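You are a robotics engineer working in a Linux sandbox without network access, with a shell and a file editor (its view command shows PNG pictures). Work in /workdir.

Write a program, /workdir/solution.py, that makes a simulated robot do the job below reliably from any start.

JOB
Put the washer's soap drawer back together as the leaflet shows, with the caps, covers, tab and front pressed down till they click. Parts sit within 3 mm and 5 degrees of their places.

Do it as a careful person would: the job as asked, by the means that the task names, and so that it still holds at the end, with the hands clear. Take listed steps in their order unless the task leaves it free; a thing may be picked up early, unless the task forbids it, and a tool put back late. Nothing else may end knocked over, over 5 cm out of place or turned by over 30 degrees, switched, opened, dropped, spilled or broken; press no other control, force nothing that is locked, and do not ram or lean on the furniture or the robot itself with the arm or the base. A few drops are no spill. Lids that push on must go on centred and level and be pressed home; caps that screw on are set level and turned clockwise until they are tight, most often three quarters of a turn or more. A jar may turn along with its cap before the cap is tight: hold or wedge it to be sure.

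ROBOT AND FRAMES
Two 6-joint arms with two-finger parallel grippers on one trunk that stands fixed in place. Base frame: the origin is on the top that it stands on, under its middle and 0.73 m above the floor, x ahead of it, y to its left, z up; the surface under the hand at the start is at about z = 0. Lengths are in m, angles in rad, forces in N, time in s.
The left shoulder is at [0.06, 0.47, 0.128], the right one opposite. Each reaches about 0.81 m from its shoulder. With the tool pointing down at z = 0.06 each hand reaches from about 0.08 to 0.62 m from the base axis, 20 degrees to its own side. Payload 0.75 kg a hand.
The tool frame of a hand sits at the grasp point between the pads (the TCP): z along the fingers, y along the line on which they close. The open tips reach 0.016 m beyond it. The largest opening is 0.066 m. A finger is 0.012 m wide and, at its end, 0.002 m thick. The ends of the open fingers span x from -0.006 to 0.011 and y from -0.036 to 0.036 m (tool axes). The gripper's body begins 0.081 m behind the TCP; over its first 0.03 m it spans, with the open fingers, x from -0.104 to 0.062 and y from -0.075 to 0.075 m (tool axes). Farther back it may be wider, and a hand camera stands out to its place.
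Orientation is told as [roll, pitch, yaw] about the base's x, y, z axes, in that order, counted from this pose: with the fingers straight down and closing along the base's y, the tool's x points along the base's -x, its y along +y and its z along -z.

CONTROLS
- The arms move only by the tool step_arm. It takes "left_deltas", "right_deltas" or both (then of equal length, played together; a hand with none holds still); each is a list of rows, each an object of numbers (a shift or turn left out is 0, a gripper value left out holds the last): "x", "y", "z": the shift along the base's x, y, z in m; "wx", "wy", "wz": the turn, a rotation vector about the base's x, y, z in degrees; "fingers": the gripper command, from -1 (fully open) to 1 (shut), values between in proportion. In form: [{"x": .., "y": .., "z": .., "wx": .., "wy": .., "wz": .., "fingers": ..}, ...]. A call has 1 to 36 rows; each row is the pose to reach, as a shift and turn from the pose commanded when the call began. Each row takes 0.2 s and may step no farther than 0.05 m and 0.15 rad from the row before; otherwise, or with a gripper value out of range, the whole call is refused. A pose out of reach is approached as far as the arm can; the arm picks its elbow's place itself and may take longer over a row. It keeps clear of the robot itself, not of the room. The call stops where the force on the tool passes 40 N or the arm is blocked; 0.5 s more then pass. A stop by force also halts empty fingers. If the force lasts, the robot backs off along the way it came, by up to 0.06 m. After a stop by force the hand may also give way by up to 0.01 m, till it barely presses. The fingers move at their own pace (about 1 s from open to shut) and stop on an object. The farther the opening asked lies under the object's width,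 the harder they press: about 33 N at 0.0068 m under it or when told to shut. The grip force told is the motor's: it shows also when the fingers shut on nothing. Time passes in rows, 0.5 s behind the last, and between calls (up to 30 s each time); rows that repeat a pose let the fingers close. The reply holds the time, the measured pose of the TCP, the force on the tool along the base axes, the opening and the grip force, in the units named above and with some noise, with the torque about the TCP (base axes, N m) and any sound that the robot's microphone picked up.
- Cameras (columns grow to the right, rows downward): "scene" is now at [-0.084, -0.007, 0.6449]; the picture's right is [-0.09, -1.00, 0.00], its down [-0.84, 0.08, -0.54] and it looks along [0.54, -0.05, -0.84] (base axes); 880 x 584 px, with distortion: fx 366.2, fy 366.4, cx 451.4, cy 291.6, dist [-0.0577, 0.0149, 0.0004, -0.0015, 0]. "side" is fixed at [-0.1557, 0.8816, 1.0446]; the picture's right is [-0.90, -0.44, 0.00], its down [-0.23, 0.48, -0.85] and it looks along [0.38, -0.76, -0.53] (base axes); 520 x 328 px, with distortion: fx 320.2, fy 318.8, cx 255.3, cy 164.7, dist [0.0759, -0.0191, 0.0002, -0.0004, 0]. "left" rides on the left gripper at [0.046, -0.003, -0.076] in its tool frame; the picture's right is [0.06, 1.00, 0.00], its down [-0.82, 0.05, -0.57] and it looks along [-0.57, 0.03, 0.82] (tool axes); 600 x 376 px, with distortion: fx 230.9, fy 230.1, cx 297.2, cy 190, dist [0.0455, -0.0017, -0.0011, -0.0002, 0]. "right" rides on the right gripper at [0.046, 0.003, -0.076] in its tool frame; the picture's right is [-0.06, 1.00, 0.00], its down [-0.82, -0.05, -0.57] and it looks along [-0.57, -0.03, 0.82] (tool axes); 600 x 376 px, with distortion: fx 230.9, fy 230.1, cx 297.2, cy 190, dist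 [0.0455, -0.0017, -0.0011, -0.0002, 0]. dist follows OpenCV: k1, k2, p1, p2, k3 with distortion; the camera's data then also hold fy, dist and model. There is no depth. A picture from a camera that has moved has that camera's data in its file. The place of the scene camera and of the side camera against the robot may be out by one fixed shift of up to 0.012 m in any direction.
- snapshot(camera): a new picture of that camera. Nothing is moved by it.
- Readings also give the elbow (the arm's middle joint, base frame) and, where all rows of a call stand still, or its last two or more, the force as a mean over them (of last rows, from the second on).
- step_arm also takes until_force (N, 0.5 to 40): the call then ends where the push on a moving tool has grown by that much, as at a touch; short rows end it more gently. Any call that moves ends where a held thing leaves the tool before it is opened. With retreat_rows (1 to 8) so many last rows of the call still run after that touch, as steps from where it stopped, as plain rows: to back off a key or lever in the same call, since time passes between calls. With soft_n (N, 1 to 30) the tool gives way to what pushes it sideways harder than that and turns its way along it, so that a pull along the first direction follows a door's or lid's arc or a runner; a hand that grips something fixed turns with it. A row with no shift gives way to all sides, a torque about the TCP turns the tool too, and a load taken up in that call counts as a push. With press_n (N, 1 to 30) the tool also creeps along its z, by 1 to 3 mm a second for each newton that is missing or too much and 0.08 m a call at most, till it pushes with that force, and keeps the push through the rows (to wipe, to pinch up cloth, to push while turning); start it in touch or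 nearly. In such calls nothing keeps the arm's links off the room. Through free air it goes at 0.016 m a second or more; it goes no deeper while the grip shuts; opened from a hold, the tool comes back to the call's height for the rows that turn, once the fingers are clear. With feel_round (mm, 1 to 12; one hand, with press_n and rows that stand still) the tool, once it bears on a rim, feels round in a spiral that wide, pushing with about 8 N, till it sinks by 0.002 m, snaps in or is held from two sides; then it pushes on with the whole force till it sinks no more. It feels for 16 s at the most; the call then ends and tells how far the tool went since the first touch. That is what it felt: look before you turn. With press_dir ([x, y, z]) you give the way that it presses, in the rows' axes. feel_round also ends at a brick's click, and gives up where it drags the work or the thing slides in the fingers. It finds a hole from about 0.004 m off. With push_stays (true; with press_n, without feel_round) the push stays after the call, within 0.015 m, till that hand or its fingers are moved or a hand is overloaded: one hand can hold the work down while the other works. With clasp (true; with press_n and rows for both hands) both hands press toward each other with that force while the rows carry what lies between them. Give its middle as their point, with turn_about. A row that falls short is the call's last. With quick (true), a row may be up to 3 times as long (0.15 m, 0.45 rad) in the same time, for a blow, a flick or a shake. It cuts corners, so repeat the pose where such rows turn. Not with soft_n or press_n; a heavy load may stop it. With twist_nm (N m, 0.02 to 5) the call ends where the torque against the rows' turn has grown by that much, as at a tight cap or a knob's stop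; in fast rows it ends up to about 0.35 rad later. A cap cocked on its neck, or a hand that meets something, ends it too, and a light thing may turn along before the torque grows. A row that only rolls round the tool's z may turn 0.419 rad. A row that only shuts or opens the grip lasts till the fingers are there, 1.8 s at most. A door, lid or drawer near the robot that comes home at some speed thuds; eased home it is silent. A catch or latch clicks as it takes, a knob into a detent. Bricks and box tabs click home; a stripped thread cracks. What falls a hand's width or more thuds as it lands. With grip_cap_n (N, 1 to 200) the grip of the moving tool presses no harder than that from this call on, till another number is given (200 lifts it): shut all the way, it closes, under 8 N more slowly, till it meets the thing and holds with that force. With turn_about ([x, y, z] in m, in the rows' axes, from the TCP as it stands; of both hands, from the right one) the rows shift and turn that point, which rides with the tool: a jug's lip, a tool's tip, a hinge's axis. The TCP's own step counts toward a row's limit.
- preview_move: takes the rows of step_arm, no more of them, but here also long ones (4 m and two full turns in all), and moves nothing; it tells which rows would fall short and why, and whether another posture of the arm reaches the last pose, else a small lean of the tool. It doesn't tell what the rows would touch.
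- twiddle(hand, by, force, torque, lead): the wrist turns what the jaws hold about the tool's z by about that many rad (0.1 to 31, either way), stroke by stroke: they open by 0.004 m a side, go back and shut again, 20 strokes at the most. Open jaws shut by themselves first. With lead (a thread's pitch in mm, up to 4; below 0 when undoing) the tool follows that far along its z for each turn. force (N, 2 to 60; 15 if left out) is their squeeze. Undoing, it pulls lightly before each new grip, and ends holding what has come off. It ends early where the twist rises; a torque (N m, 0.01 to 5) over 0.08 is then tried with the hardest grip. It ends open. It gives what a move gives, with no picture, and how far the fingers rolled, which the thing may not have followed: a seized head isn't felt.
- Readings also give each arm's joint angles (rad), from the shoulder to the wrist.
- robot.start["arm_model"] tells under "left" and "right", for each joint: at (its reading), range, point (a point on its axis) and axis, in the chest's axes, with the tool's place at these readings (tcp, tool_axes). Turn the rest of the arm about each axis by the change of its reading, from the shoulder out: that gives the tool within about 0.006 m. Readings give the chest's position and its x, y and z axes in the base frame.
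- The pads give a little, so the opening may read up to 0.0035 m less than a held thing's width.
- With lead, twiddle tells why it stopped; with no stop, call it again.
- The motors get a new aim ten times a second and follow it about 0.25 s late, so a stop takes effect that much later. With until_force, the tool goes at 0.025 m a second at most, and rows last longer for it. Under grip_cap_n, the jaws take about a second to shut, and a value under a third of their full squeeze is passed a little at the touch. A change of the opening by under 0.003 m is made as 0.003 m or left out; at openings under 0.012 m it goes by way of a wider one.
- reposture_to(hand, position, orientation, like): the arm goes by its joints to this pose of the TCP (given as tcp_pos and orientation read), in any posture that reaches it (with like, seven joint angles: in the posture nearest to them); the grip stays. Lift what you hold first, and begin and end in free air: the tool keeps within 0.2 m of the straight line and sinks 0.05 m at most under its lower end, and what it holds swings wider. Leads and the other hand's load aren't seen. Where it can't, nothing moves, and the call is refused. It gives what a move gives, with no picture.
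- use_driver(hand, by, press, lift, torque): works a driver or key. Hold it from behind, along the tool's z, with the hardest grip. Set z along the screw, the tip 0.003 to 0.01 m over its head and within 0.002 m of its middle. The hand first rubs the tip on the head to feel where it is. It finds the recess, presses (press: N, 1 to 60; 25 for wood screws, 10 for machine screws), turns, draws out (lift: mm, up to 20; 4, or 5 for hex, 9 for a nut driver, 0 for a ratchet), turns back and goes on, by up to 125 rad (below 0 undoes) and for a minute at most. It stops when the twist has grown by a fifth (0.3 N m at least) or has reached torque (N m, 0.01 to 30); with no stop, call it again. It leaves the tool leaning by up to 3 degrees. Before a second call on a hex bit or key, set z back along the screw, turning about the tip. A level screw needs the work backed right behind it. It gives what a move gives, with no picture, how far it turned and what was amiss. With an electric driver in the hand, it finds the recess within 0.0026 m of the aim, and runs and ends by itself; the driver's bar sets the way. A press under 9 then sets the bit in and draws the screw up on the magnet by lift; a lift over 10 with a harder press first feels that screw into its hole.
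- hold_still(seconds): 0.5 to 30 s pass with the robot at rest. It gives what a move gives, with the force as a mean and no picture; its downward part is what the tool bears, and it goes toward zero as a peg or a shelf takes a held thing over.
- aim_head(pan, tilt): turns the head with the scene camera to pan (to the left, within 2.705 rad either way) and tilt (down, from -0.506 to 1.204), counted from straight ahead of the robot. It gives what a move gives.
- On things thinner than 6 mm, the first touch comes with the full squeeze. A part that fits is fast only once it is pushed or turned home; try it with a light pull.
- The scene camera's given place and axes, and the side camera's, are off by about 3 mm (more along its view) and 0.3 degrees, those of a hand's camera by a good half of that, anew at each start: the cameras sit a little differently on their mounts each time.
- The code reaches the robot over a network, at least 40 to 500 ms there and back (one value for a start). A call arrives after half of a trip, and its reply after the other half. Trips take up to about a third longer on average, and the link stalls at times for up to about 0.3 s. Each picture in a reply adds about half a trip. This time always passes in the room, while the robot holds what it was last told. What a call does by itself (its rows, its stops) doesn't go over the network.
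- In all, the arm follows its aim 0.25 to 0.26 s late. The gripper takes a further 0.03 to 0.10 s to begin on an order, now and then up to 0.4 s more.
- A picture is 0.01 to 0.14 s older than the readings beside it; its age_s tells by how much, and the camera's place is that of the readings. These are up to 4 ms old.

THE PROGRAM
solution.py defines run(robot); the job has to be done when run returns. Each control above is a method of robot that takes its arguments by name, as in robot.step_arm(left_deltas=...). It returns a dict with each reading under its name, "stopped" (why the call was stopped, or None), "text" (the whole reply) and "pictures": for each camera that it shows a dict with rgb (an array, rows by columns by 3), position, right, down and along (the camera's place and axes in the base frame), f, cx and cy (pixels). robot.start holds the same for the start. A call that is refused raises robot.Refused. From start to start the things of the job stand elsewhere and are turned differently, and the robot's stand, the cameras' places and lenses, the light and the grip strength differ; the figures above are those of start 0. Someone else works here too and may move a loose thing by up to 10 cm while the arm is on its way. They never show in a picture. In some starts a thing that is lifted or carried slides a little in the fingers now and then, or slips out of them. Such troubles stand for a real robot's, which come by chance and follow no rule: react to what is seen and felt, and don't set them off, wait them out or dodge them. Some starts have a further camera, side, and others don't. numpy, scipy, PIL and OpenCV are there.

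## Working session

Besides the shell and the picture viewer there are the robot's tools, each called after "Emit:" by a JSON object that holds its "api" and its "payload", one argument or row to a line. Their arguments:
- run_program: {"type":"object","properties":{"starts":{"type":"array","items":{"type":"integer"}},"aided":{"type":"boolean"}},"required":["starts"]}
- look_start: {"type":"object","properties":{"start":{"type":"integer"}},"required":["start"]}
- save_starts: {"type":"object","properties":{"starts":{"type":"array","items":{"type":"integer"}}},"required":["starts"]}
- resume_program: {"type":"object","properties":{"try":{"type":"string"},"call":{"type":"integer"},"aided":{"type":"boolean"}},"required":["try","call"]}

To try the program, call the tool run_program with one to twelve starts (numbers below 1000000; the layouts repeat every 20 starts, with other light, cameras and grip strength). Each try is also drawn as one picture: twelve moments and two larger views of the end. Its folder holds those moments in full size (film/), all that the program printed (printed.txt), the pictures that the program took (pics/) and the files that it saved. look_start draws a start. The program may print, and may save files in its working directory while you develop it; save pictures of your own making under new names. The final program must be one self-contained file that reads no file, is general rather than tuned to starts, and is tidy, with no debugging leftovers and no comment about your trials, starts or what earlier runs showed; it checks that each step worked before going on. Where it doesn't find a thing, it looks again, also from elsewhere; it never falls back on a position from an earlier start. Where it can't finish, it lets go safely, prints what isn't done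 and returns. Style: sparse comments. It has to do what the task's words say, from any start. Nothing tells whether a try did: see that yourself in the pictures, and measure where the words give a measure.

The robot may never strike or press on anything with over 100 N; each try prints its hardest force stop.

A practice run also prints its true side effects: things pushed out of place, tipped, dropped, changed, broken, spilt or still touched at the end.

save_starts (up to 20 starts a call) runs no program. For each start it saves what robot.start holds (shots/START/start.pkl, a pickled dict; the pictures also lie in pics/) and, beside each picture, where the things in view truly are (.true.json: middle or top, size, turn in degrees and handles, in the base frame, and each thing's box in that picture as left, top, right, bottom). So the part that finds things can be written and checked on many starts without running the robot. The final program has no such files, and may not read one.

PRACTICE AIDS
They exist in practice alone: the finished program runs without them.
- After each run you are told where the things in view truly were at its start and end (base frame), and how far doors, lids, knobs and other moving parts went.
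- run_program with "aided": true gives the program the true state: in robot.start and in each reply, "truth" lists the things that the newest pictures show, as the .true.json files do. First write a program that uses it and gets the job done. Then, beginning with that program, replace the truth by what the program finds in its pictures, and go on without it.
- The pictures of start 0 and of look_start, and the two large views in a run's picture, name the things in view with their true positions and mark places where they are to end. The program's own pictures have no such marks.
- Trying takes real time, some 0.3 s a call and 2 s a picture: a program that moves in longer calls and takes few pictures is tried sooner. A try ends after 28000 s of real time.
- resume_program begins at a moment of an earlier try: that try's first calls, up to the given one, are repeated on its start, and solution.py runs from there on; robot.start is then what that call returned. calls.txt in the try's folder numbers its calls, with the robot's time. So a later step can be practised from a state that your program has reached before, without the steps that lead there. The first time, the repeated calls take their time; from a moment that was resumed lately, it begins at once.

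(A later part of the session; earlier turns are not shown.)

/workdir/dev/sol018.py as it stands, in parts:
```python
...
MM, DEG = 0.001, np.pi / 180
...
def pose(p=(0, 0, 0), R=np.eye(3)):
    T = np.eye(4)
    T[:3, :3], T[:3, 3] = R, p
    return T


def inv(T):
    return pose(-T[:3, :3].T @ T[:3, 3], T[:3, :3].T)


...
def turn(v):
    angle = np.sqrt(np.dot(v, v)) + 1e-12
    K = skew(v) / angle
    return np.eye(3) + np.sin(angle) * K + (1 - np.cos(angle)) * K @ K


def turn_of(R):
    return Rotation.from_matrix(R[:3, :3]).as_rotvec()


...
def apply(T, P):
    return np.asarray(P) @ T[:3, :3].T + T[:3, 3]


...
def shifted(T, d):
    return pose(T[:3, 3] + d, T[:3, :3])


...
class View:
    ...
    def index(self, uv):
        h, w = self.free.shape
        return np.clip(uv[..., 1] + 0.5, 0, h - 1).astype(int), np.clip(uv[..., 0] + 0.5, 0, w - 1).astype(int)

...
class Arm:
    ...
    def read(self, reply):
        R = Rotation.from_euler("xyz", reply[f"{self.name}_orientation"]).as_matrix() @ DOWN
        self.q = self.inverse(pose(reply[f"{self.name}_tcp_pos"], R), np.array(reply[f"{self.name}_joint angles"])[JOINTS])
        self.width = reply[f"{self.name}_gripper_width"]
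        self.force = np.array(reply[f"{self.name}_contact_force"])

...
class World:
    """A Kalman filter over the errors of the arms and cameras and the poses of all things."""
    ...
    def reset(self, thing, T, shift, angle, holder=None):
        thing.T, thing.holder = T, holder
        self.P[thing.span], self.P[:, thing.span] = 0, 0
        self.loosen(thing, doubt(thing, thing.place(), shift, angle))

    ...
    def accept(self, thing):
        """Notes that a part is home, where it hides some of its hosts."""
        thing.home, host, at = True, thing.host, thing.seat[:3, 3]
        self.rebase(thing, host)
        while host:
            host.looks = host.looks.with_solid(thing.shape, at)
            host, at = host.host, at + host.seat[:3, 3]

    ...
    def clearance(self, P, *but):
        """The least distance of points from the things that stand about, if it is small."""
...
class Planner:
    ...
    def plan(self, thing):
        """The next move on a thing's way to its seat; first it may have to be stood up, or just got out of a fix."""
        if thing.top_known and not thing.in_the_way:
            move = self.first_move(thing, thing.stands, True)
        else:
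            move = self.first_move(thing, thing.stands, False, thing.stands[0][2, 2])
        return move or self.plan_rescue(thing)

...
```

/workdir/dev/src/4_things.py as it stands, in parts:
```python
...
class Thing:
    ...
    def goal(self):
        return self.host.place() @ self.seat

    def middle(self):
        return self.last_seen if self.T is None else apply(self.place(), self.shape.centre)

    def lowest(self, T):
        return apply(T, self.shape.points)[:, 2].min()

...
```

```bash
cd /workdir; cat dev/src/6_*.py; cat dev/debug.py | head -150
```

```text
# ---------------------------------------------------------------- the filter

SWAY = variances(0.35, 0.1)
GOOD, FAIR = 0.68, 0.52  # the share of its edges that a thing must show: anywhere, and in its known place


def doubt(thing, T, shift, angle, pivot=None):
    """Covariance of a thing at pose T that may be off by so many mm and degrees."""
    cov = spread(T, apply(T, thing.shape.centre) if pivot is None else pivot, shift, angle)
    if thing.round:
        cov[5], cov[:, 5] = 0, 0
    return cov + variances(0.001, 0.001)


def sliding(thing):
    """How a held thing can slide between the fingers."""
    return doubt(thing, thing.T, (3, 0.1, 3), (0.2 if thing.holder.grip.square else 8, 8, 0.2), PAD)


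class Head:
    name = "scene"

    def __init__(self):
        self.errors = np.zeros(6)
        self.span = self.balance = self.given = self.view = self.backdrop = None

    def camera(self):
        return self.given @ twist(self.errors)


class World:
    """A Kalman filter over the errors of the arms and cameras and the poses of all things."""

    def __init__(self, robot):
        self.robot, self.head = robot, Head()
        self.arms = [Arm(robot, "left", 1), Arm(robot, "right", -1)]
        self.tub, self.leaflet, self.parts = make_things()
        self.things = [self.tub, self.leaflet] + self.parts
        arm = block_diag(np.diag([0.025, 0.02, 0.02, 0.05, 0.05, 0.06]) ** 2, variances(1.5, 0.2), SWAY)
        blocks = [arm, arm, variances(7, 0.35)] + [np.eye(6)] * len(self.things)
        self.P, first = block_diag(*blocks), 0
        for item, block in zip(self.arms + [self.head] + self.things, blocks):
            item.span, first = slice(first, first + len(block)), first + len(block)

    def other(self, arm):
        return self.arms[arm is self.arms[0]]

    def around(self, thing):
        """The other things whose places are known, except those that sit in it."""
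        return [t for t in self.things if t.T is not None and t is not thing and not (t.home and thing in (self.tub, t.host))]

    def screens(self, thing):
        return [(t.shape, t.place()) for t in self.around(thing)]

    def rows(self, item, first=0):
        return np.eye(len(self.P))[item.span][first:first + 6]

    def tool_rows(self, arm):
        """How the tool's pose, in its own axes, depends on the state."""
        T, J, _ = arm.forward(arm.q + arm.errors[:6])
        return block_diag(T[:3, :3].T, T[:3, :3].T) @ J @ self.rows(arm) + self.rows(arm, 12)

    def camera_rows(self, eye):
        if eye is self.head:
            return self.rows(eye)
        return adjoint(inv(eye.mount)) @ self.tool_rows(eye) + self.rows(eye, 6)

    def pose_rows(self, item):
        if item in self.arms:
            return self.tool_rows(item)
        return self.rows(item) + (adjoint(inv(item.T)) @ self.pose_rows(item.holder) if item.holder else 0)

    def learn(self, H, S, miss, left=0):
        """Takes in a measurement that depends on the state by H; its covariance shrinks from S to left."""
        gain = np.linalg.solve(S, H @ self.P).T
        change = gain @ miss
        self.P -= gain @ (S - left) @ gain.T
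        self.P = (self.P + self.P.T) / 2
        for item in self.arms + [self.head]:
            item.errors += change[item.span]
        for arm in self.arms:
            joints = slice(arm.span.start, arm.span.start + 6)
            self.P[joints, joints] += np.eye(6) * (0.05 * norm(change[joints])) ** 2
        for item in self.things:
            if item.T is not None:
                item.T = item.T @ twist(change[item.span])

    def loosen(self, thing, cov):
        self.P[thing.span, thing.span] += cov

    def reset(self, thing, T, shift, angle, holder=None):
        thing.T, thing.holder = T, holder
        self.P[thing.span], self.P[:, thing.span] = 0, 0
        self.loosen(thing, doubt(thing, thing.place(), shift, angle))

    def rename(self, thing, T):
        """Swaps a thing's pose for T, which looks alike."""
        F, change = np.eye(len(self.P)), inv(thing.place()) @ T
        F[thing.span, thing.span] = adjoint(inv(change))
        self.P, thing.T = F @ self.P @ F.T, thing.T @ change

    def rebase(self, thing, holder):
        """Hands a thing's pose over to a holder, or back to the base frame."""
        T, rows = thing.place(), self.pose_rows(thing)
        if holder:
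            T = inv(holder.place()) @ T
            rows = rows - adjoint(inv(T)) @ self.pose_rows(holder)
        F = np.eye(len(self.P))
        F[thing.span] = rows
        self.P, thing.T, thing.holder = F @ self.P @ F.T, T, holder
        for arm in self.arms:
            arm.held = next((t for t in self.parts if t.holder is arm), None)

    def clasp(self, thing, move):
        """Hands a thing over to the fingers, which centre it and set it square."""
        self.rebase(thing, move.arm)
        self.loosen(thing, doubt(thing, thing.T, (0.7, 2, 0.7), (4, 1.5, 4), PAD))
        move.arm.grip, held = move.grip, [1, 3, 5]
        miss = -twist_of(pose(-PAD) @ thing.T @ inv(move.hold) @ pose(PAD))
        H = (adjoint(pose(-PAD) @ thing.T) @ self.rows(thing))[held]
        self.learn(H, H @ self.P @ H.T + variances(0.3, (0.5, 0, 0.3))[held][:, held], miss[held])

    def wedge(self, thing, move):
        """Notes how a scooped thing has tipped about its edge on the lower finger; the opening tells how far."""
        arm = move.arm
        side, tipping = -np.sign(arm.tool()[2, 1]), np.interp(arm.width, (0.014, 0.019, 0.032), (45, 25, 0)) * DEG
        edge = np.array([0, side * arm.width / 2, 0.005])
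        thing.T = pose(edge, turn(-side * tipping * X)) @ pose((0, -side * 0.0165, -0.005)) @ move.hold
        thing.holder, arm.held, arm.grip = arm, thing, move.grip
        self.P[thing.span], self.P[:, thing.span] = 0, 0
        self.loosen(thing, doubt(thing, thing.T, (3, 1, 3), (8, 4, 1), edge))

    def forget(self, thing):
        if thing.T is not None:
            self.rebase(thing, None)
            thing.last_seen, thing.former, thing.T = thing.middle(), thing.T, None
        thing.inspected = False

    def accept(self, thing):
        """Notes that a part is home, where it hides some of its hosts."""
        thing.home, host, at = True, thing.host, thing.seat[:3, 3]
        self.rebase(thing, host)
        while host:
            host.looks = host.looks.with_solid(thing.shape, at)
            host, at = host.host, at + host.seat[:3, 3]

    def snap(self, eye):
        picture = self.robot.snapshot(camera=eye.name)["pictures"][eye.name]
        if eye is self.head:
            eye.given = camera_pose(picture)
        else:
            eye.q = eye.inverse(camera_pose(picture) @ inv(eye.mount), eye.q)
        for arm in self.arms:
            keep, sway = np.exp(-norm(arm.q - arm.seen_at) / 0.6), slice(arm.span.stop - 6, arm.span.stop)
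            arm.errors[12:] *= keep
            self.P[sway] *= keep
            self.P[:, sway] *= keep
            self.P[sway, sway] += (1 - keep ** 2) * SWAY
            arm.seen_at = arm.q
        view = eye.view = View(picture, eye.camera(), 1.0 if eye.balance is None else eye.balance)
        for arm in self.arms:
            for solid in hand_solids(arm.width)[:4 if arm is eye else None]:
                view.cover(apply(arm.tool(), solid))
        return view

    def balance(self, eye, view):
        """Takes a camera's colour cast from the tub's grey."""
        inside = np.random.default_rng(0).uniform((-0.1, -0.09, 0.058), (0.11, 0.09, 0.058), (600, 3))
        uv = view.pixels(apply(self.tub.T, inside))
        colours = view.image[view.index(uv[view.sees(uv)])]
        colours = colours[(colours.max(1) < 245) & (colours.min(1) > 50)]
        if len(colours) > 100:
            eye.balance = np.median(colours.mean(1, keepdims=True) / colours, axis=0)

    def track(self, eye, thing):
        """Fits a thing where it should be in the last picture, or near there if it has shifted, and learns from that."""
        view, T, others = eye.view, thing.place(), self.screens(thing)
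        view.T = eye.camera()
        C = inv(view.T) @ T
        H = self.pose_rows(thing) - adjoint(inv(C)) @ self.camera_rows(eye)
        blur = 0.0008 * norm(apply(C, thing.shape.centre))
        S = H @ self.P @ H.T + doubt(thing, T, blur / MM, 2 * blur / max(thing.shape.size) / DEG)
        found, least = fit(view, thing.looks, T, S, others), 150 if thing is self.tub else 15
        fair, ahead = (FAIR - 0.06, 1) if thing.shape.hue else (FAIR, 4)
        if thing.holder is None or thing.holder in self.arms:
            jump = sliding(thing) if thing.holder else doubt(thing, T, (5, 5, 1), (1, 1, 4))
            wide = fit(view, thing.looks, T, S + jump, others)
            if wide.support > 1.1 * found.support + ahead and wide.share > fair + 0.15 and wide.count > least:
                found, S = wide, S + jump
                self.loosen(thing, jump)
        if found.share < fair or found.count <= least:
            return False
        self.learn(H, S, twist_of(inv(T) @ found.T), found.cov)
        view.T = eye.camera()
        if thing is self.tub and eye.balance is None:
            self.balance(eye, view)
        return True

    def look(self, eye, things):
        """Takes a picture and gives those of the things that it shows."""
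        self.snap(eye)
        return [thing for thing in things if thing.T is not None and self.track(eye, thing)]

    def rate(self, eye, thing, T, tilt, depth=0.0):
        """Fits a thing near a guess whose tilt (degrees) and distance (m) may be out; the head has a say in it."""
        others, sight = self.screens(thing), np.r_[unit(apply(inv(T), eye.view.T[:3, 3]) - thing.shape.centre), 0, 0, 0]
        cov = doubt(thing, T, 4, (tilt, tilt, max(tilt, 5))) + np.outer(sight, sight) * depth ** 2
        found = fit(eye.view, thing.looks, T, cov, others, 2)
        if eye is not self.head and found.share > FAIR:
            second = fit(self.head.view, thing.looks, found.T, found.cov + doubt(thing, found.T, 4, 1), others, 2)
            if second.count > 15:
                found.share = (found.share + second.share) / 2
        found.level = tilt < 2
        likely = (1 if found.level else 0.8) * (1 if -0.004 < thing.lowest(found.T) < 0.014 else 0.8)
        found.score = max(found.score, 0) * found.share ** 4 * likely
        return found

    def note_backdrop(self):
        """Keeps the head's picture, without the loose parts, to tell later where something has fallen."""
        view = self.head.backdrop = copy.deepcopy(self.head.view)
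        for thing in self.parts:
            if thing.T is not None and not thing.holder:
                view.cover(apply(thing.T, thing.shape.points))

    def changes(self, thing):
        """Marks the head's pixels that may have changed since a thing was picked up."""
        now, then = self.head.view, thing.backdrop
        if then is None or abs(now.T - then.T).max() > 0.03:
            return np.ones_like(now.free)
        a, b = (cv2.GaussianBlur(view.image, (0, 0), 1) for view in (now, then))
        differs = abs(a - b * np.median(a / (b + 1), axis=(0, 1))).max(2) > 8 + 0.04 * b.mean(2)
        differs = cv2.morphologyEx(np.uint8(differs), cv2.MORPH_OPEN, np.ones((4, 4)))
        return cv2.dilate(differs | 1 - (now.free & then.free), np.ones((11, 11)))

    def find(self, eye, thing, within=9):
        """Searches the last picture for a thing, however it lies, within a distance of its last place."""
        for each in (eye, self.head):
            each.view.T = each.camera()
        near, shape, changes, handled = thing.middle(), thing.looks, self.changes(thing), thing.backdrop is not None
        rivals = [t for t in self.around(thing) if not shape.hue or shape.hue == t.shape.hue or t is self.leaflet]
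        rivals = [t for t in rivals if not (handled and t is self.tub)]

        def vacant(P, margin):
            ok = changes[self.head.view.index(self.head.view.pixels(P))] > 0
            for rival in rivals:
                Q = apply(inv(rival.place()), P) - rival.shape.centre
                if rival is self.leaflet:
                    Q[:, 0] = np.minimum(Q[:, 0], 0)
                ok &= (abs(Q) - rival.shape.size / 2).max(1) > margin
            return ok

        def on_table(P):
            return (abs(P[:, :2] - (0.38, 0)) < (0.34, 0.6)).all(1) & (norm((P - near)[:, :2]) < within) & vacant(P, 0.004)

        def over_tub(P):
            return on_table(P) & (abs(apply(inv(self.tub.T), P))[:, :2] < (0.13, 0.11)).all(1)

        def better(old, new):
            middle, points = apply(new.T, [shape.centre]), apply(new.T, shape.points[::3])
            if new.score <= old.score or not shape.hue and new.count <= 60 or points[:, 2].min() < -0.012:
                return old
            return new if on_table(middle)[0] and vacant(points, -0.006).mean() > 0.85 else old

        best = Fit(None)
        if thing.host and thing.host.T is not None and norm((thing.goal()[:3, 3] - near)[:2]) < 0.06:
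            found = self.rate(eye, thing, thing.goal(), 1)
            best = found if thing.is_seated(found.T) else best
        former = [] if thing.former is None else [thing.former]
        rests = sorted([*thing.stands, *thing.lies], key=lambda R: -R[2, 2])
        rounds = [(rests[:1], 0.005, on_table), (rests[1:], 0.005, on_table)] + [(rests, 0.062, over_tub)] * bool(thing.host)
        for n, (turns, level, where) in enumerate(rounds):
            for T in search(eye.view, shape, turns, level, where) + former * (n == 0):
                for tilt in (1.5, 6) if n or T[2, 2] < 0.99 else (1.5,):
                    best = better(best, self.rate(eye, thing, T, tilt))
            if best.share > (0.8 if n else 0.85 if eye is self.head and not thing.round else 1):
                break
        if handled and not (best.level and best.share > 0.87):
            for T in search_anyhow(eye.view, shape, on_table) + former:
                best = better(best, self.rate(eye, thing, self.rate(eye, thing, T, 8, 0.02).T, 5, 0.01))
        if best.share < GOOD:
            return False
        if thing is self.tub:
            foot = eye.view.on_plane(eye.view.pixels(apply(best.T, 0.05 * Z)), 0.05)[0] * (1, 1, 0)
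            self.reset(thing, pose(foot, turn(yaw_of(best.T) * Z)), (20, 20, 0.3), (0.05, 0.05, 3))
        else:
            self.reset(thing, best.T, *(((8, 8, 4), (1, 1, 5)) if best.level else (8, (4, 4, 5))))
        thing.inspected, thing.top_known = eye is not self.head, not thing.round
        self.track(eye, thing)
        return True

    def check_top(self, view, cap):
        """Tells a cap's shut end from its open one, if the view shows either well."""
        T, radius, height = cap.place(), cap.shape.rods[0, 2], cap.shape.rods[0, 4]
        eye, a = apply(inv(T), view.T[:3, 3]), np.linspace(0, 2 * np.pi, 24, endpoint=False)
        end = height * Z * (eye[2] > height / 2)
        rings = np.array([0.15, 0.35, 0.72])[:, None, None] * radius * np.c_[np.cos(a), np.sin(a), 0 * a]
        uv = view.pixels(apply(T, end + rings))
        if abs(unit(eye - end)[2]) > 0.6 and view.sees(uv).all():
            shade = view.sample(uv).mean(2)
            hollow = shade[:2].mean() < 0.85 * np.median(shade[2])
            if hollow == end.any():
                self.rename(cap, T @ pose(height * Z, turn(np.pi * Y)))
            cap.top_known = True

    def clearance(self, P, *but):
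        """The least distance of points from the things that stand about, if it is small."""
        least = 0.06
        for thing in self.things:
            if thing.T is not None and thing.holder not in self.arms and thing not in but:
                Q = apply(inv(thing.place()), P)
                Q = Q[(abs(Q - thing.shape.centre) - thing.shape.size / 2).max(1) < least]
                least = min(least, thing.shape.distance(Q).min()) if len(Q) else least
        return least

    def arm_gap(self, arm, T, other_T=None):
        other = self.other(arm)
        (a, ra), (b, rb) = arm.spheres(T), other.spheres(other.tool() if other_T is None else other_T)
        return (norm(a[:, None] - b) - ra[:, None] - rb).min()



# ======================================================== development only
import pickle, time, traceback, sys
np.set_printoptions(precision=1, suppress=True, linewidth=220)
LOG = dict(calls=[], views=[])
CFG = {}
class Recorder:
    def __init__(s, robot): s.robot, s.start, s.Refused, s.truth, s.t = robot, robot.start, robot.Refused, {}, 0; s.note(robot.start)
    def note(s, r):
        s.t = r.get('t', s.t)
        if r.get('truth') and r.get('pictures'): s.truth = r['truth']
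    def __getattr__(s, name):
        def call(**kw):
            r = getattr(s.robot, name)(**kw); s.note(r)
            LOG['calls'].append((name, kw, {k: ({c: {a: b for a, b in p.items() if a != 'rgb'} for c, p in v.items()} if k == 'pictures' else v) for k, v in r.items()}))
            extra = [l for l in r['text'].split('\n') if name != 'snapshot' and not l.startswith(('left_', 'right_', 'chest', 'head', 't:', 'stops so', 'truth')) and 'joints allow' not in l]
            if extra: say('  ROBOT', extra)
            return r
        return call
DBG = []
def say(*a):
    DBG.append(' '.join(map(str, (f'[{len(LOG["calls"])} {REC.t:.0f}s]', *a))))
    if CFG.get('replay'): print(DBG[-1])
    else: open('debug.txt', 'a').write(DBG[-1] + '\n')
KEY = {'tub': 'tub', 'leaflet': 'leaflet', 'liquid': 'cup', 'release': 'tab', 'front': 'panel', 'short': 'short', 'right': 'gate', 'left': 'gate'}
def truth_err(w, thing):
    tub = [t for t in REC.truth if 'tub' in t['name']]
    c = [t for t in REC.truth if KEY.get(thing.name.split()[0], 'long' if 'cap' in thing.name else thing.name) in t['name']]
    if not c: return ''
    e = min((thing.middle() - t['centre'] for t in c), key=norm)
    return f'err {e * 1000}'
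def rel(thing):
    if thing.host is None or thing.host.T is None or thing.T is None: return ''
    D = inv(thing.goal()) @ thing.place(); D = min(thing.spun(D), key=lambda T: norm(turn_of(T)))
    return f'seat {D[:3,3]*1000} {turn_of(D)/DEG}' if norm(D[:2, 3]) < 0.02 else f'at {thing.middle()*1000} up {thing.place()[2,2]:.2f} yaw {yaw_of(thing.place())/DEG:.0f}'
def wrap(cls, name, after=None, before=None):
    f = getattr(cls, name)
    def g(*a, **k):
        if before: before(*a, **k)
        r = f(*a, **k)
        if after: after(r, *a, **k)
        return r
    setattr(cls, name, g)
_fit = fit; FITS = []
def fit(*a, **k):
    r = _fit(*a, **k); FITS.append(r); return r
def after_track(r, w, eye, thing):
    view = eye.view
    a, b = FITS[0], FITS[-1]
    sd = np.sqrt(np.diag(w.P)[thing.span])
    say(' ', 'track', eye.name, thing.name, 'ok' if r else 'FAIL', f'{a.count}/{a.share:.2f}/{a.support:.0f} {b.count}/{b.share:.2f}/{b.support:.0f}', 'JUMP' if b.support > 1.1 * a.support + (1 if thing.shape.hue else 4) and b.share > GOOD else '', rel(thing) if thing.host else thing.middle() * 1000, truth_err(w, thing))
    LOG['views'].append(dict(call=SNAP[0], cam=eye.name, T=view.T.copy(), thing=thing.name, ok=r, places={t.name: t.place() for t in w.things if t.T is not None}, hands=[(a.name, a.tool(), a.width) for a in w.arms], balance=eye.balance))
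SNAP = [0]
def after_snap(r, w, eye): SNAP[0] = len(LOG['calls'])
wrap(World, 'track', after_track, lambda *a: FITS.clear()); wrap(World, 'snap', after_snap)
wrap(World, 'find', lambda r, w, eye, thing, within=None: say('  find', 'ok' if r else 'FAILED', eye.name, thing.name, *[f'{f.count}/{f.share:.2f}/{f.score:.0f}/{f.T[2,2]:.1f}' for f in sorted(RATES, key=lambda f: -f.score)[:4]], f'cpu {time.process_time():.0f}'), lambda *a: RATES.clear())
RATES = []; wrap(World, 'rate', lambda r, *a: RATES.append(r))
def after_plan(m, p, thing):
    a, b = m.start @ inv(m.hold), m.goal @ inv(m.hold)
    say('PLAN', thing.name, m.arm.name, 'seat' if m.seats else 'table' if m.steady else 'rescue', 'held' if thing.holder else '', f'cost {lean(b)/DEG:.0f} pick yaw {m.arm.heading(a)[0]/DEG:.0f} lean {lean(a)/DEG:.0f}; goal yaw {m.arm.heading(b)[0]/DEG:.0f} lean {lean(b)/DEG:.0f} cpu {time.process_time():.0f}')
wrap(Planner, 'plan', after_plan)
def state(arm): return f'F {arm.force} w {arm.width*1000:.1f} ' + (rel(arm.held) if arm.held else f'tcp {arm.tool()[:3,3]*1000}')
def after_follow(r, arm, poses, width=None):
    T = arm.tool(); e = T[:3, 3] - poses[-1][:3, 3]
    say('    move', arm.name, len(poses), 'miss', e * 1000, f'{norm(turn_of(inv(T) @ poses[-1]))/DEG:.1f}deg', state(arm))
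wrap(Arm, 'follow', after_follow)
N0 = [0]
def mark(*a, **k): N0[0] = len(LOG['calls'])
wrap(Arm, 'settle', lambda r, arm, T, tol, point=PAD, way=None: say('    settle', arm.name, len(LOG['calls']) - N0[0], 'miss', (apply(arm.tool(), point) - apply(T, point)) * 1000, f'{norm(turn_of(inv(arm.tool()) @ T))/DEG:.1f}deg', state(arm)), mark)
wrap(Arm, 'slide', lambda r, arm, d, step=0: say('    slide', arm.name, d * 1000, state(arm)))
wrap(Arm, 'set_fingers', lambda r, arm, w: say('    fingers', arm.name, f'{w*1000:.0f} -> {arm.width*1000:.1f}'))
for n in ('pick', 'set_down', 'insert', 'press', 'inspect', 'confirm', 'make_room'):
    if hasattr(Job, n): wrap(Job, n, before=lambda j, thing, *a, n=n, **k: say(n.upper(), thing.name))
wrap(Job, 'overview', before=lambda j: say('OVERVIEW'))
wrap(World, 'accept', lambda r, w, t: say('HOME', t.name))
wrap(World, 'check_top', lambda r, w, v, t: say('NOTE top', t.top_known, f'{t.place()[2,2]:.1f}'))
wrap(Arm, 'press', lambda r, arm, most: say('    press', arm.name, len(LOG['calls']) - N0[0], [np.array(c[2][arm.name + '_contact_force']) for c in LOG['calls'][-3:-1] if c[0] == 'step_arm'], state(arm)), mark)
wrap(Trouble, '__init__', lambda r, s, *a: 'could not be brought' in a[0] or say('TROUBLE', *a))
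def main(job): job.run()
def only(job, names):
    job.survey()
    for thing in job.world.parts:
        if any(n in thing.name for n in names):
            try: job.work_on(thing, lambda: thing.home)
            except job.mishaps:
                say('GAVE UP', thing.name); print('GAVE UP', thing.name); job.finish()
    job.finish()
def run(robot):
    global REC, JOB
    REC = Recorder(robot); LOG['start'] = robot.start
    try:
        JOB = Job(REC); main(JOB)
    except Exception: say(traceback.format_exc()); print(traceback.format_exc()[-300:])
    finally:
        say('END cpu', time.process_time())
        if not CFG.get('replay'): pickle.dump(LOG, open('log.pkl', 'wb'))
```

```bash
cd /workdir; grep -n "PLAN release\|HOME\|TROUBLE\|DROP\|find.*release\|GAVE" runs/018_start1021/debug.txt | cut -c1-170 | sed -n '8,50p'; ls runs/018_start1021/pics | sed -n '1,3p'; tail -12 runs/018_start1021/printed.txt | cut -c1-200; cat dev/ov.py
```

```text
524:[378 688s] NOTE DROP liquid cup [ 302.3 -218.4  136.5]
528:[380 691s] TROUBLE dropped
585:[423 767s] HOME liquid cup
598:[428 781s]   find ok right release tab 63/0.91/11/1.0 63/0.87/9/1.0 62/0.87/9/1.0 62/0.86/9/1.0 cpu 64
599:[428 781s] PLAN release tab right seat  cost 8 pick yaw 7 lean 9; goal yaw 0 lean 8 cpu 64
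612:[436 791s] PLAN release tab right seat held cost 8 pick yaw 6 lean 8; goal yaw 0 lean 8 cpu 64
629:[450 817s] TROUBLE the release tab did not go in
632:[452 819s] PLAN release tab right seat held cost 9 pick yaw 0 lean 9; goal yaw 0 lean 9 cpu 65
648:[469 845s] TROUBLE the release tab did not go in
651:[471 846s] PLAN release tab right table held cost 9 pick yaw 0 lean 9; goal yaw 45 lean 9 cpu 66
655:[473 856s] NOTE DROP release tab [168.5 -12.5  87.6]
658:[475 860s] TROUBLE dropped
666:[477 865s]   find ok scene release tab 44/0.98/10/1.0 44/0.95/9/1.0 44/0.91/5/1.0 43/0.88/5/1.0 cpu 67
671:[479 870s]   find ok left release tab 108/0.96/12/-1.0 108/0.91/12/-1.0 108/0.91/11/-1.0 109/0.95/11/-1.0 cpu 68
672:[479 870s] PLAN release tab right rescue  cost 4 pick yaw 15 lean 4; goal yaw 60 lean 4 cpu 69
686:[498 910s] PLAN release tab right rescue held cost 2 pick yaw 15 lean 6; goal yaw 60 lean 2 cpu 70
703:[508 927s]   find ok scene release tab 61/0.90/7/-1.0 47/0.91/7/1.0 65/0.91/6/-1.0 44/0.91/6/1.0 cpu 71
708:[510 932s]   find ok right release tab 97/0.94/12/-1.0 103/0.93/12/-1.0 102/0.92/11/-1.0 105/0.91/10/-1.0 cpu 72
709:[510 932s] PLAN release tab right rescue  cost 2 pick yaw 61 lean 2; goal yaw 61 lean 2 cpu 73
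721:[518 945s] PLAN release tab right rescue held cost 3 pick yaw 61 lean 3; goal yaw 61 lean 3 cpu 73
739:[529 960s]   find ok scene release tab 64/0.96/10/-1.0 65/0.96/8/-1.0 45/0.98/8/1.0 44/0.95/8/1.0 cpu 74
744:[531 965s]   find ok right release tab 102/0.94/13/-1.0 103/0.94/13/-1.0 103/0.93/12/-1.0 101/0.95/11/-1.0 cpu 75
745:[531 965s] PLAN release tab right rescue  cost 3 pick yaw 61 lean 3; goal yaw 61 lean 3 cpu 76
757:[539 978s] PLAN release tab right rescue held cost 2 pick yaw 61 lean 4; goal yaw 61 lean 2 cpu 76
774:[549 992s]   find ok scene release tab 63/0.91/8/-1.0 65/0.93/7/-1.0 44/0.93/6/1.0 47/0.91/6/1.0 cpu 77
779:[551 997s]   find ok right release tab 105/0.93/13/-1.0 105/0.94/13/-1.0 104/0.95/13/-1.0 104/0.94/12/-1.0 cpu 78
780:[551 997s] PLAN release tab right rescue  cost 2 pick yaw 62 lean 2; goal yaw 62 lean 2 cpu 80
792:[559 1010s] PLAN release tab right rescue held cost 3 pick yaw 62 lean 4; goal yaw 62 lean 3 cpu 80
809:[569 1024s]   find ok scene release tab 65/0.96/10/-1.0 49/0.98/10/1.0 45/0.98/8/1.0 47/0.96/8/1.0 cpu 81
814:[571 1029s]   find ok right release tab 103/0.95/14/-1.0 103/0.99/13/-1.0 106/0.95/13/-1.0 105/0.96/13/-1.0 cpu 82
815:[571 1029s] PLAN release tab right rescue  cost 3 pick yaw 62 lean 3; goal yaw 62 lean 3 cpu 83
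827:[579 1042s] PLAN release tab right rescue held cost 3 pick yaw 62 lean 5; goal yaw 62 lean 3 cpu 83
845:[590 1058s]   find ok scene release tab 64/0.93/9/-1.0 65/0.96/8/-1.0 48/0.94/8/1.0 49/0.92/7/1.0 cpu 84
850:[592 1063s]   find ok right release tab 100/0.91/11/-1.0 102/0.90/9/-1.0 101/0.91/9/-1.0 100/0.89/9/-1.0 cpu 85
851:[592 1063s] PLAN release tab right rescue  cost 3 pick yaw 62 lean 3; goal yaw 62 lean 3 cpu 86
863:[600 1076s] PLAN release tab right rescue held cost 2 pick yaw 62 lean 4; goal yaw 62 lean 2 cpu 86
881:[611 1091s]   find ok scene release tab 65/0.98/11/-1.0 45/1.00/10/1.0 68/0.96/9/-1.0 45/0.98/8/1.0 cpu 87
886:[613 1096s]   find ok right release tab 96/0.95/12/-1.0 100/0.95/12/-1.0 100/0.95/12/-1.0 102/0.95/11/-1.0 cpu 88
887:[613 1096s] PLAN release tab right rescue  cost 2 pick yaw 63 lean 2; goal yaw 63 lean 2 cpu 89
899:[621 1108s] PLAN release tab right rescue held cost 2 pick yaw 62 lean 4; goal yaw 62 lean 2 cpu 89
916:[631 1122s]   find ok scene release tab 66/0.96/11/-1.0 48/0.98/9/1.0 65/0.98/9/-1.0 44/0.98/9/1.0 cpu 90
921:[633 1127s]   find ok right release tab 101/0.93/13/-1.0 99/0.94/11/-1.0 99/0.94/11/-1.0 98/0.94/11/-1.0 cpu 91
922:[633 1127s] PLAN release tab right rescue  cost 2 pick yaw 63 lean 2; goal yaw 63 lean 2 cpu 92
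000_left.json
000_left.png
000_right.json
GAVE UP release tab
# ov.py RUN_startS thing call[-] ... ('-' = no dots) -> v/ov.png
exec(open('/workdir/dev/lib.py').read())
Th=things(); ims=[]; labs=[]
for a in sys.argv[1:]:
    if 'start' in a: R=Run(a); continue
    if not a[0].isdigit(): name=[n for n in Th if a in n][0]; continue
    v=R.view(int(a.rstrip('-'))); items=[(Th[name].shape,v.places[name])]
    ims.append(overlay(v,items,dots=not a.endswith('-'),others=[(Th[n].shape,T) for n,T in v.places.items() if n!=name],size=400,margin=0.2)); labs.append(a)
sheet(ims,min(4,len(ims)),'ov.png',labs)
```

```bash
cd /workdir; cat dev/lib.py | head -50; for i in 33 34 35 39; do echo "--- t$i"; head -3 dev/t$i.py | cut -c1-200; done; cat dev/t40.py dev/t41.py | cut -c1-220
```

```text
# load current program + helpers to replay logged views
import sys,pickle,glob,json,os
exec(''.join(open(f).read() for f in sorted(glob.glob('/workdir/dev/src/[1-9]_*.py'))))
from PIL import Image
np.set_printoptions(precision=2,suppress=True,linewidth=200)
def things():
    tub,leaf,steps=make_things()[:3]
    return {t.name:t for t in [tub,leaf]+list(steps)}
class Run:
    def __init__(s,name):
        s.dir='/workdir/runs/'+name; s.L=pickle.load(open(s.dir+'/log.pkl','rb')); s.calls=s.L['calls']
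        files=sorted((f for f in glob.glob(s.dir+'/pics/*.png') if not os.path.basename(f).startswith('000')),key=lambda f:int(os.path.basename(f).split('_')[0]))
        s.pic={}; k=0
        for i,c in enumerate(s.calls):
            for cam in c[2].get('pictures') or {}:
                assert cam in files[k],(i,cam,files[k]); s.pic[i+1]=(files[k],c[2]['pictures'][cam],cam); k+=1
    def rec(s,call): return [v for v in s.L['views'] if v['call']==call][-1]
    def view(s,call):
        f,p,cam=s.pic[call]; r=s.rec(call); rgb=np.array(Image.open(f).convert('RGB'))
        v=View(dict(p,rgb=rgb),r['T'],1.0 if r['balance'] is None else r['balance']); v.rgb=rgb; v.cam=cam
        for name,T,w in r['hands']:
            for solid in hand_solids(w)[:4 if name==cam else None]: v.cover(apply(T,solid))
        v.places=r['places']; return v
def overlay(v,items,focus=None,size=420,margin=0.35,dots=True,others=()):
    """items: (shape,T); crop round focus points"""
    uv=v.pixels(focus if focus is not None else apply(items[0][1],items[0][0].points)); lo,hi=uv.min(0),uv.max(0); c=(lo+hi)/2; h=max(hi-lo)*(0.5+margin); k=size/(2*h)
    M=np.array([[k,0,-k*(c[0]-h)],[0,k,-k*(c[1]-h)]]); im=cv2.warpAffine(v.rgb[...,::-1].copy(),M,(size,size),flags=cv2.INTER_CUBIC)
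    for shape,T in items if dots else ():
        uv,n,o,t,J=trace(v,shape,T,[i for i in list(items)+list(others) if i[1] is not T])
        if not len(uv): continue
        at,w=edge_candidates(v,shape,uv,n,o,t,3); hit=((abs(at)<1)&(w>0.1)).any(1)
        for p,g in zip(uv@M[:,:2].T+M[:,2],hit): cv2.circle(im,(int(p[0]*16),int(p[1]*16)),18,(0,255,0) if g else (0,0,255),-1,cv2.LINE_AA,4)
    return im if v.cam=='scene' else cv2.rotate(im,cv2.ROTATE_180)
def sheet(ims,cols,path,labels=None):
    for im,l in zip(ims,labels or ()): cv2.putText(im,str(l),(5,18),0,0.55,(0,0,255),2)
    ims=ims+[ims[0]*0]*(-len(ims)%cols)
    cv2.imwrite('/workdir/v/'+path,np.vstack([np.hstack(ims[i:i+cols]) for i in range(0,len(ims),cols)]))
--- t33
import sys; sys.argv=sys.argv[:1]
exec(open('/workdir/dev/t32.py').read())
def show(pl,t):
--- t34
__name__='x'
exec(open('/workdir/dev/t33.py').read())
R=Run('016_start42'); w=world(R,95); arm=w.arms[1]
--- t35
exec(open('/workdir/dev/lib.py').read())
Th=things()
def clutter(view, shape, T, others):
--- t39
# true offset of the tab from its seat (mm precision 1) and believed offset just before lowering
import pickle,numpy as np,glob,re,sys
for d in sorted(glob.glob('/workdir/runs/01[47]_start*')):
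import numpy as np,glob,re,sys
np.set_printoptions(precision=1,suppress=True,linewidth=200)
from collections import defaultdict
D=defaultdict(list); res=defaultdict(list)
vec=lambda s:np.array(s.split(),float)
for d in sorted(glob.glob('/workdir/runs/01[4-9]_start*')):
    L=open(d+'/debug.txt').read().split('\n'); on=None
    for i,l in enumerate(L):
        if 'INSERT' in l: on=l.split('INSERT ')[1]; k=None; end=None
        if on and 'settle' in l and 'seat' in l: k=i
        if on and k and ('did not go in' in l or 'HOME' in l or 'PRESS' in l):
            rows=[L[k]]+[x for x in L[k+1:i] if 'slide' in x and 'seat' in x][:3]
            P=[vec(re.search(r'seat \[(.*?)\]',x)[1]) for x in rows]; F=[vec(re.search(r'F \[(.*?)\]',x)[1])[2] for x in rows]
            S=[0]+[vec(re.search(r'slide \w+ \[(.*?)\]',x)[1])[2] for x in rows[1:]]
            res[on].append('did not' not in l)
            for j in range(1,len(P)):
                if max(F[1:j+1])<2.6: D[(on,j,S[j])].append(P[j]-P[j-1])
            if 'tab' in on and len(P)>2 and '017' in d: print(d[-4:],'did not' not in l,*P[:3],F[2])
            on=None
for k,v in sorted(D.items()):
    if len(v)>3: print(k,len(v),np.mean(v,0),np.std(v,0))
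print({k:(sum(v),len(v)) for k,v in res.items()})
# tab: believed offset, and true offset minus believed (from truth at the last look)
import numpy as np,glob,re,sys
np.set_printoptions(precision=1,suppress=True,linewidth=200,sign=' ',floatmode='fixed')
vec=lambda s:np.array(s.split(),float)
for d in sorted(glob.glob(f'/workdir/runs/{sys.argv[1]}_start*')):
    L=open(d+'/debug.txt').read().split('\n'); on=None
    for i,l in enumerate(L):
        if 'INSERT' in l: on='tab' in l; k=None; E=[]; W=[]
        if on and re.search('track .* tub ok',l): et=vec(re.search(r'err \[(.*?)\]',l)[1])
        if on and 'track' in l and 'release tab' in l:
            E.append(vec(re.search(r'err \[(.*?)\]',l)[1])-et); W.append(re.search(r'track (\w).* (ok|FAIL) \S+/(\S+)/',l).groups())
        if on and 'settle' in l and 'seat' in l: k=i
        if on and k and ('did not go in' in l or 'HOME' in l):
            rows=[L[k]]+[x for x in L[k+1:i] if 'slide' in x and 'seat' in x][:2]
            P=[vec(re.search(r'seat \[(.*?)\]',x)[1]) for x in rows]
            print(d[-4:],'FAIL' if 'did not' in l else 'ok  ','w',re.search(r' w (\S+)',L[k])[1],*P,'belief-true',np.mean(E[-4:],0),' '.join(w[0]+w[2] for w in W[-2:]))
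            on=None
```

```bash
cd /workdir; cat > dev/t42.py <<'EOF'
# plan coverage: drop each part at random in each rest and follow the plans.  t42.py RUN_startS N names...
import sys; ARGS=sys.argv[1:]; sys.argv=sys.argv[:1]
exec(open('/workdir/dev/t32.py').read())
R=Run(ARGS[0]); N=int(ARGS[1]); rng=np.random.default_rng(1)
first=next(v for v in R.L['views'] if len(v['places'])==12)
def stage(name):
    class F: start=R.L['start']
    w=World(F)
    for t in w.things: w.reset(t,first['places'][t.name],1,1)
    me=[t for t in w.parts if name in t.name][0]
    for p in w.parts[:w.parts.index(me)]: w.reset(p,p.goal(),1,1); w.accept(p)
    me.top_known=True; return w,me
for name in ARGS[2:]:
    w,t=stage(name); pl=Planner(w); home=t.middle()
    for k,Rr in enumerate([*t.stands,*t.lies]):
        C=Counter(); bad=[]
        for i in range(N):
            while True:
                s=rng.uniform(0,1); p=home*(1-s)+t.goal()[:3,3]*s+rng.normal(0,.05,3); Q=turn(rng.uniform(0,7)*Z)@Rr
                T=pose(p-Q@t.shape.centre,Q); T=shifted(T,-t.lowest(T)*Z)
                if w.clearance(apply(T,t.shape.points),t)>0.002 and (abs(apply(inv(w.tub.T),p))[:2]>(.12,.1)).any() and p[0]<.5: break
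            w.reset(t,T,1,1); gap=w.clearance(apply(T,t.shape.points),t); res='loop'
            for n in range(5):
                try: m=pl.plan(t)
                except Blocked: res='blocked' if n==0 else 'blocked later'; break
                if m.seats: res=f'ok{n+1}'; break
                w.reset(t,m.goal,1,1)
            C[res]+=1
            if res[:2]!='ok': bad.append(f'{res[0]}({p[0]*100:.0f},{p[1]*100:.0f} gap {gap*1000:.0f})')
        print(t.name,k,turn_of(Rr)/DEG,dict(sorted(C.items())),*bad[:4],flush=True)
EOF
export OMP_NUM_THREADS=1; (time python3 dev/t42.py 018_start1031 8 "right gate" "left gate" tab > v/c1.txt 2>&1) 2>&1 | grep real & (time python3 dev/t42.py 018_start1031 8 "bleach cap" "softener cover" "bleach cover" cup short panel > v/c2.txt 2>&1) 2>&1 | grep real; wait; cat v/c1.txt v/c2.txt | cut -c1-200
```

```text
real	0m57.773s
real	2m14.154s
right gate 0 [ 0. 86.  0.] {'blocked': 1, 'ok2': 7} b(40,-34 gap 5)
right gate 1 [0. 0. 0.] {'ok1': 8}
right gate 2 [ 0. 35.  0.] {'ok1': 8}
right gate 3 [ 0. 65.  0.] {'blocked': 1, 'ok1': 4, 'ok2': 3} b(49,-25 gap 5)
right gate 4 [  0. 105.   0.] {'blocked': 4, 'ok2': 4} b(39,-22 gap 5) b(49,-28 gap 12) b(39,-33 gap 14) b(38,-36 gap 6)
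right gate 5 [90.  0.  0.] {'loop': 5, 'ok1': 1, 'ok2': 2} l(47,-30 gap 15) l(31,-32 gap 8) l(44,-18 gap 6) l(45,-22 gap 2)
left gate 0 [ 0. 86.  0.] {'ok2': 8}
left gate 1 [0. 0. 0.] {'ok1': 8}
left gate 2 [ 0. 35.  0.] {'ok1': 8}
left gate 3 [ 0. 65.  0.] {'ok1': 3, 'ok2': 5}
left gate 4 [  0. 105.   0.] {'blocked': 2, 'ok2': 6} b(39,-20 gap 8) b(27,-34 gap 2)
left gate 5 [90.  0.  0.] {'loop': 2, 'ok1': 1, 'ok2': 5} l(34,-37 gap 6) l(31,-33 gap 17)
release tab 0 [0. 0. 0.] {'ok1': 8}
release tab 1 [90.  0.  0.] {'blocked': 1, 'ok2': 2, 'ok3': 5} b(39,-33 gap 20)
release tab 2 [67.  0.  0.] {'ok2': 8}
release tab 3 [-180.   -0.   -0.] {'loop': 4, 'ok3': 3, 'ok4': 1} l(30,-39 gap 60) l(25,-23 gap 57) l(40,-28 gap 7) l(38,-27 gap 27)
release tab 4 [ 0. 55.  0.] {'blocked': 1, 'ok2': 6, 'ok3': 1} b(40,-34 gap 18)
release tab 5 [ 0. 90.  0.] {'loop': 1, 'ok2': 3, 'ok3': 4} l(23,-36 gap 60)
bleach cap 0 [0. 0. 0.] {'ok2': 8}
bleach cap 1 [ 0. 90.  0.] {'blocked': 3, 'ok2': 2, 'ok3': 3} b(32,9 gap 5) b(30,17 gap 6) b(29,17 gap 5)
softener cover 0 [0. 0. 0.] {'ok2': 8}
softener cover 1 [ 0. 20.  0.] {'ok1': 2, 'ok2': 6}
softener cover 2 [  0. -20.   0.] {'ok1': 2, 'ok2': 6}
softener cover 3 [25.  0.  0.] {'ok2': 8}
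softener cover 4 [-25.   0.   0.] {'blocked': 1, 'ok1': 3, 'ok2': 4} b(42,7 gap 20)
bleach cover 0 [0. 0. 0.] {'ok2': 8}
bleach cover 1 [ 0. 20.  0.] {'ok2': 8}
bleach cover 2 [  0. -20.   0.] {'ok2': 8}
bleach cover 3 [25.  0.  0.] {'ok2': 8}
bleach cover 4 [-25.   0.   0.] {'ok1': 2, 'ok2': 6}
liquid cup 0 [0. 0. 0.] {'ok1': 8}
liquid cup 1 [90.  0.  0.] {'blocked': 1, 'ok2': 1, 'ok3': 6} b(32,-22 gap 4)
liquid cup 2 [-90.   0.   0.] {'ok2': 1, 'ok3': 7}
liquid cup 3 [ 0. 90.  0.] {'blocked': 1, 'ok2': 3, 'ok3': 4} b(39,-27 gap 7)
liquid cup 4 [  0. -90.   0.] {'ok2': 8}
liquid cup 5 [  -0. -160.   -0.] {'loop': 8} l(29,-26 gap 55) l(31,-25 gap 41) l(34,-29 gap 26) l(31,-25 gap 27)
short cap 0 [0. 0. 0.] {'ok1': 8}
short cap 1 [ 0. 90.  0.] {'ok2': 6, 'ok3': 2}
front panel 0 [0. 0. 0.] {'ok1': 7, 'ok2': 1}
front panel 1 [  0. -90.   0.] {'ok2': 5, 'ok3': 3}
front panel 2 [  -0. -180.   -0.] {'ok3': 1, 'ok4': 7}
front panel 3 [ 0. 90.  0.] {'ok2': 7, 'ok4': 1}
front panel 4 [ 0. 30.  0.] {'ok1': 8}
front panel 5 [  0. -30.   0.] {'ok1': 8}
front panel 6 [ 0. 62.  0.] {'ok2': 8}
front panel 7 [  0. -62.   0.] {'ok2': 8}
```

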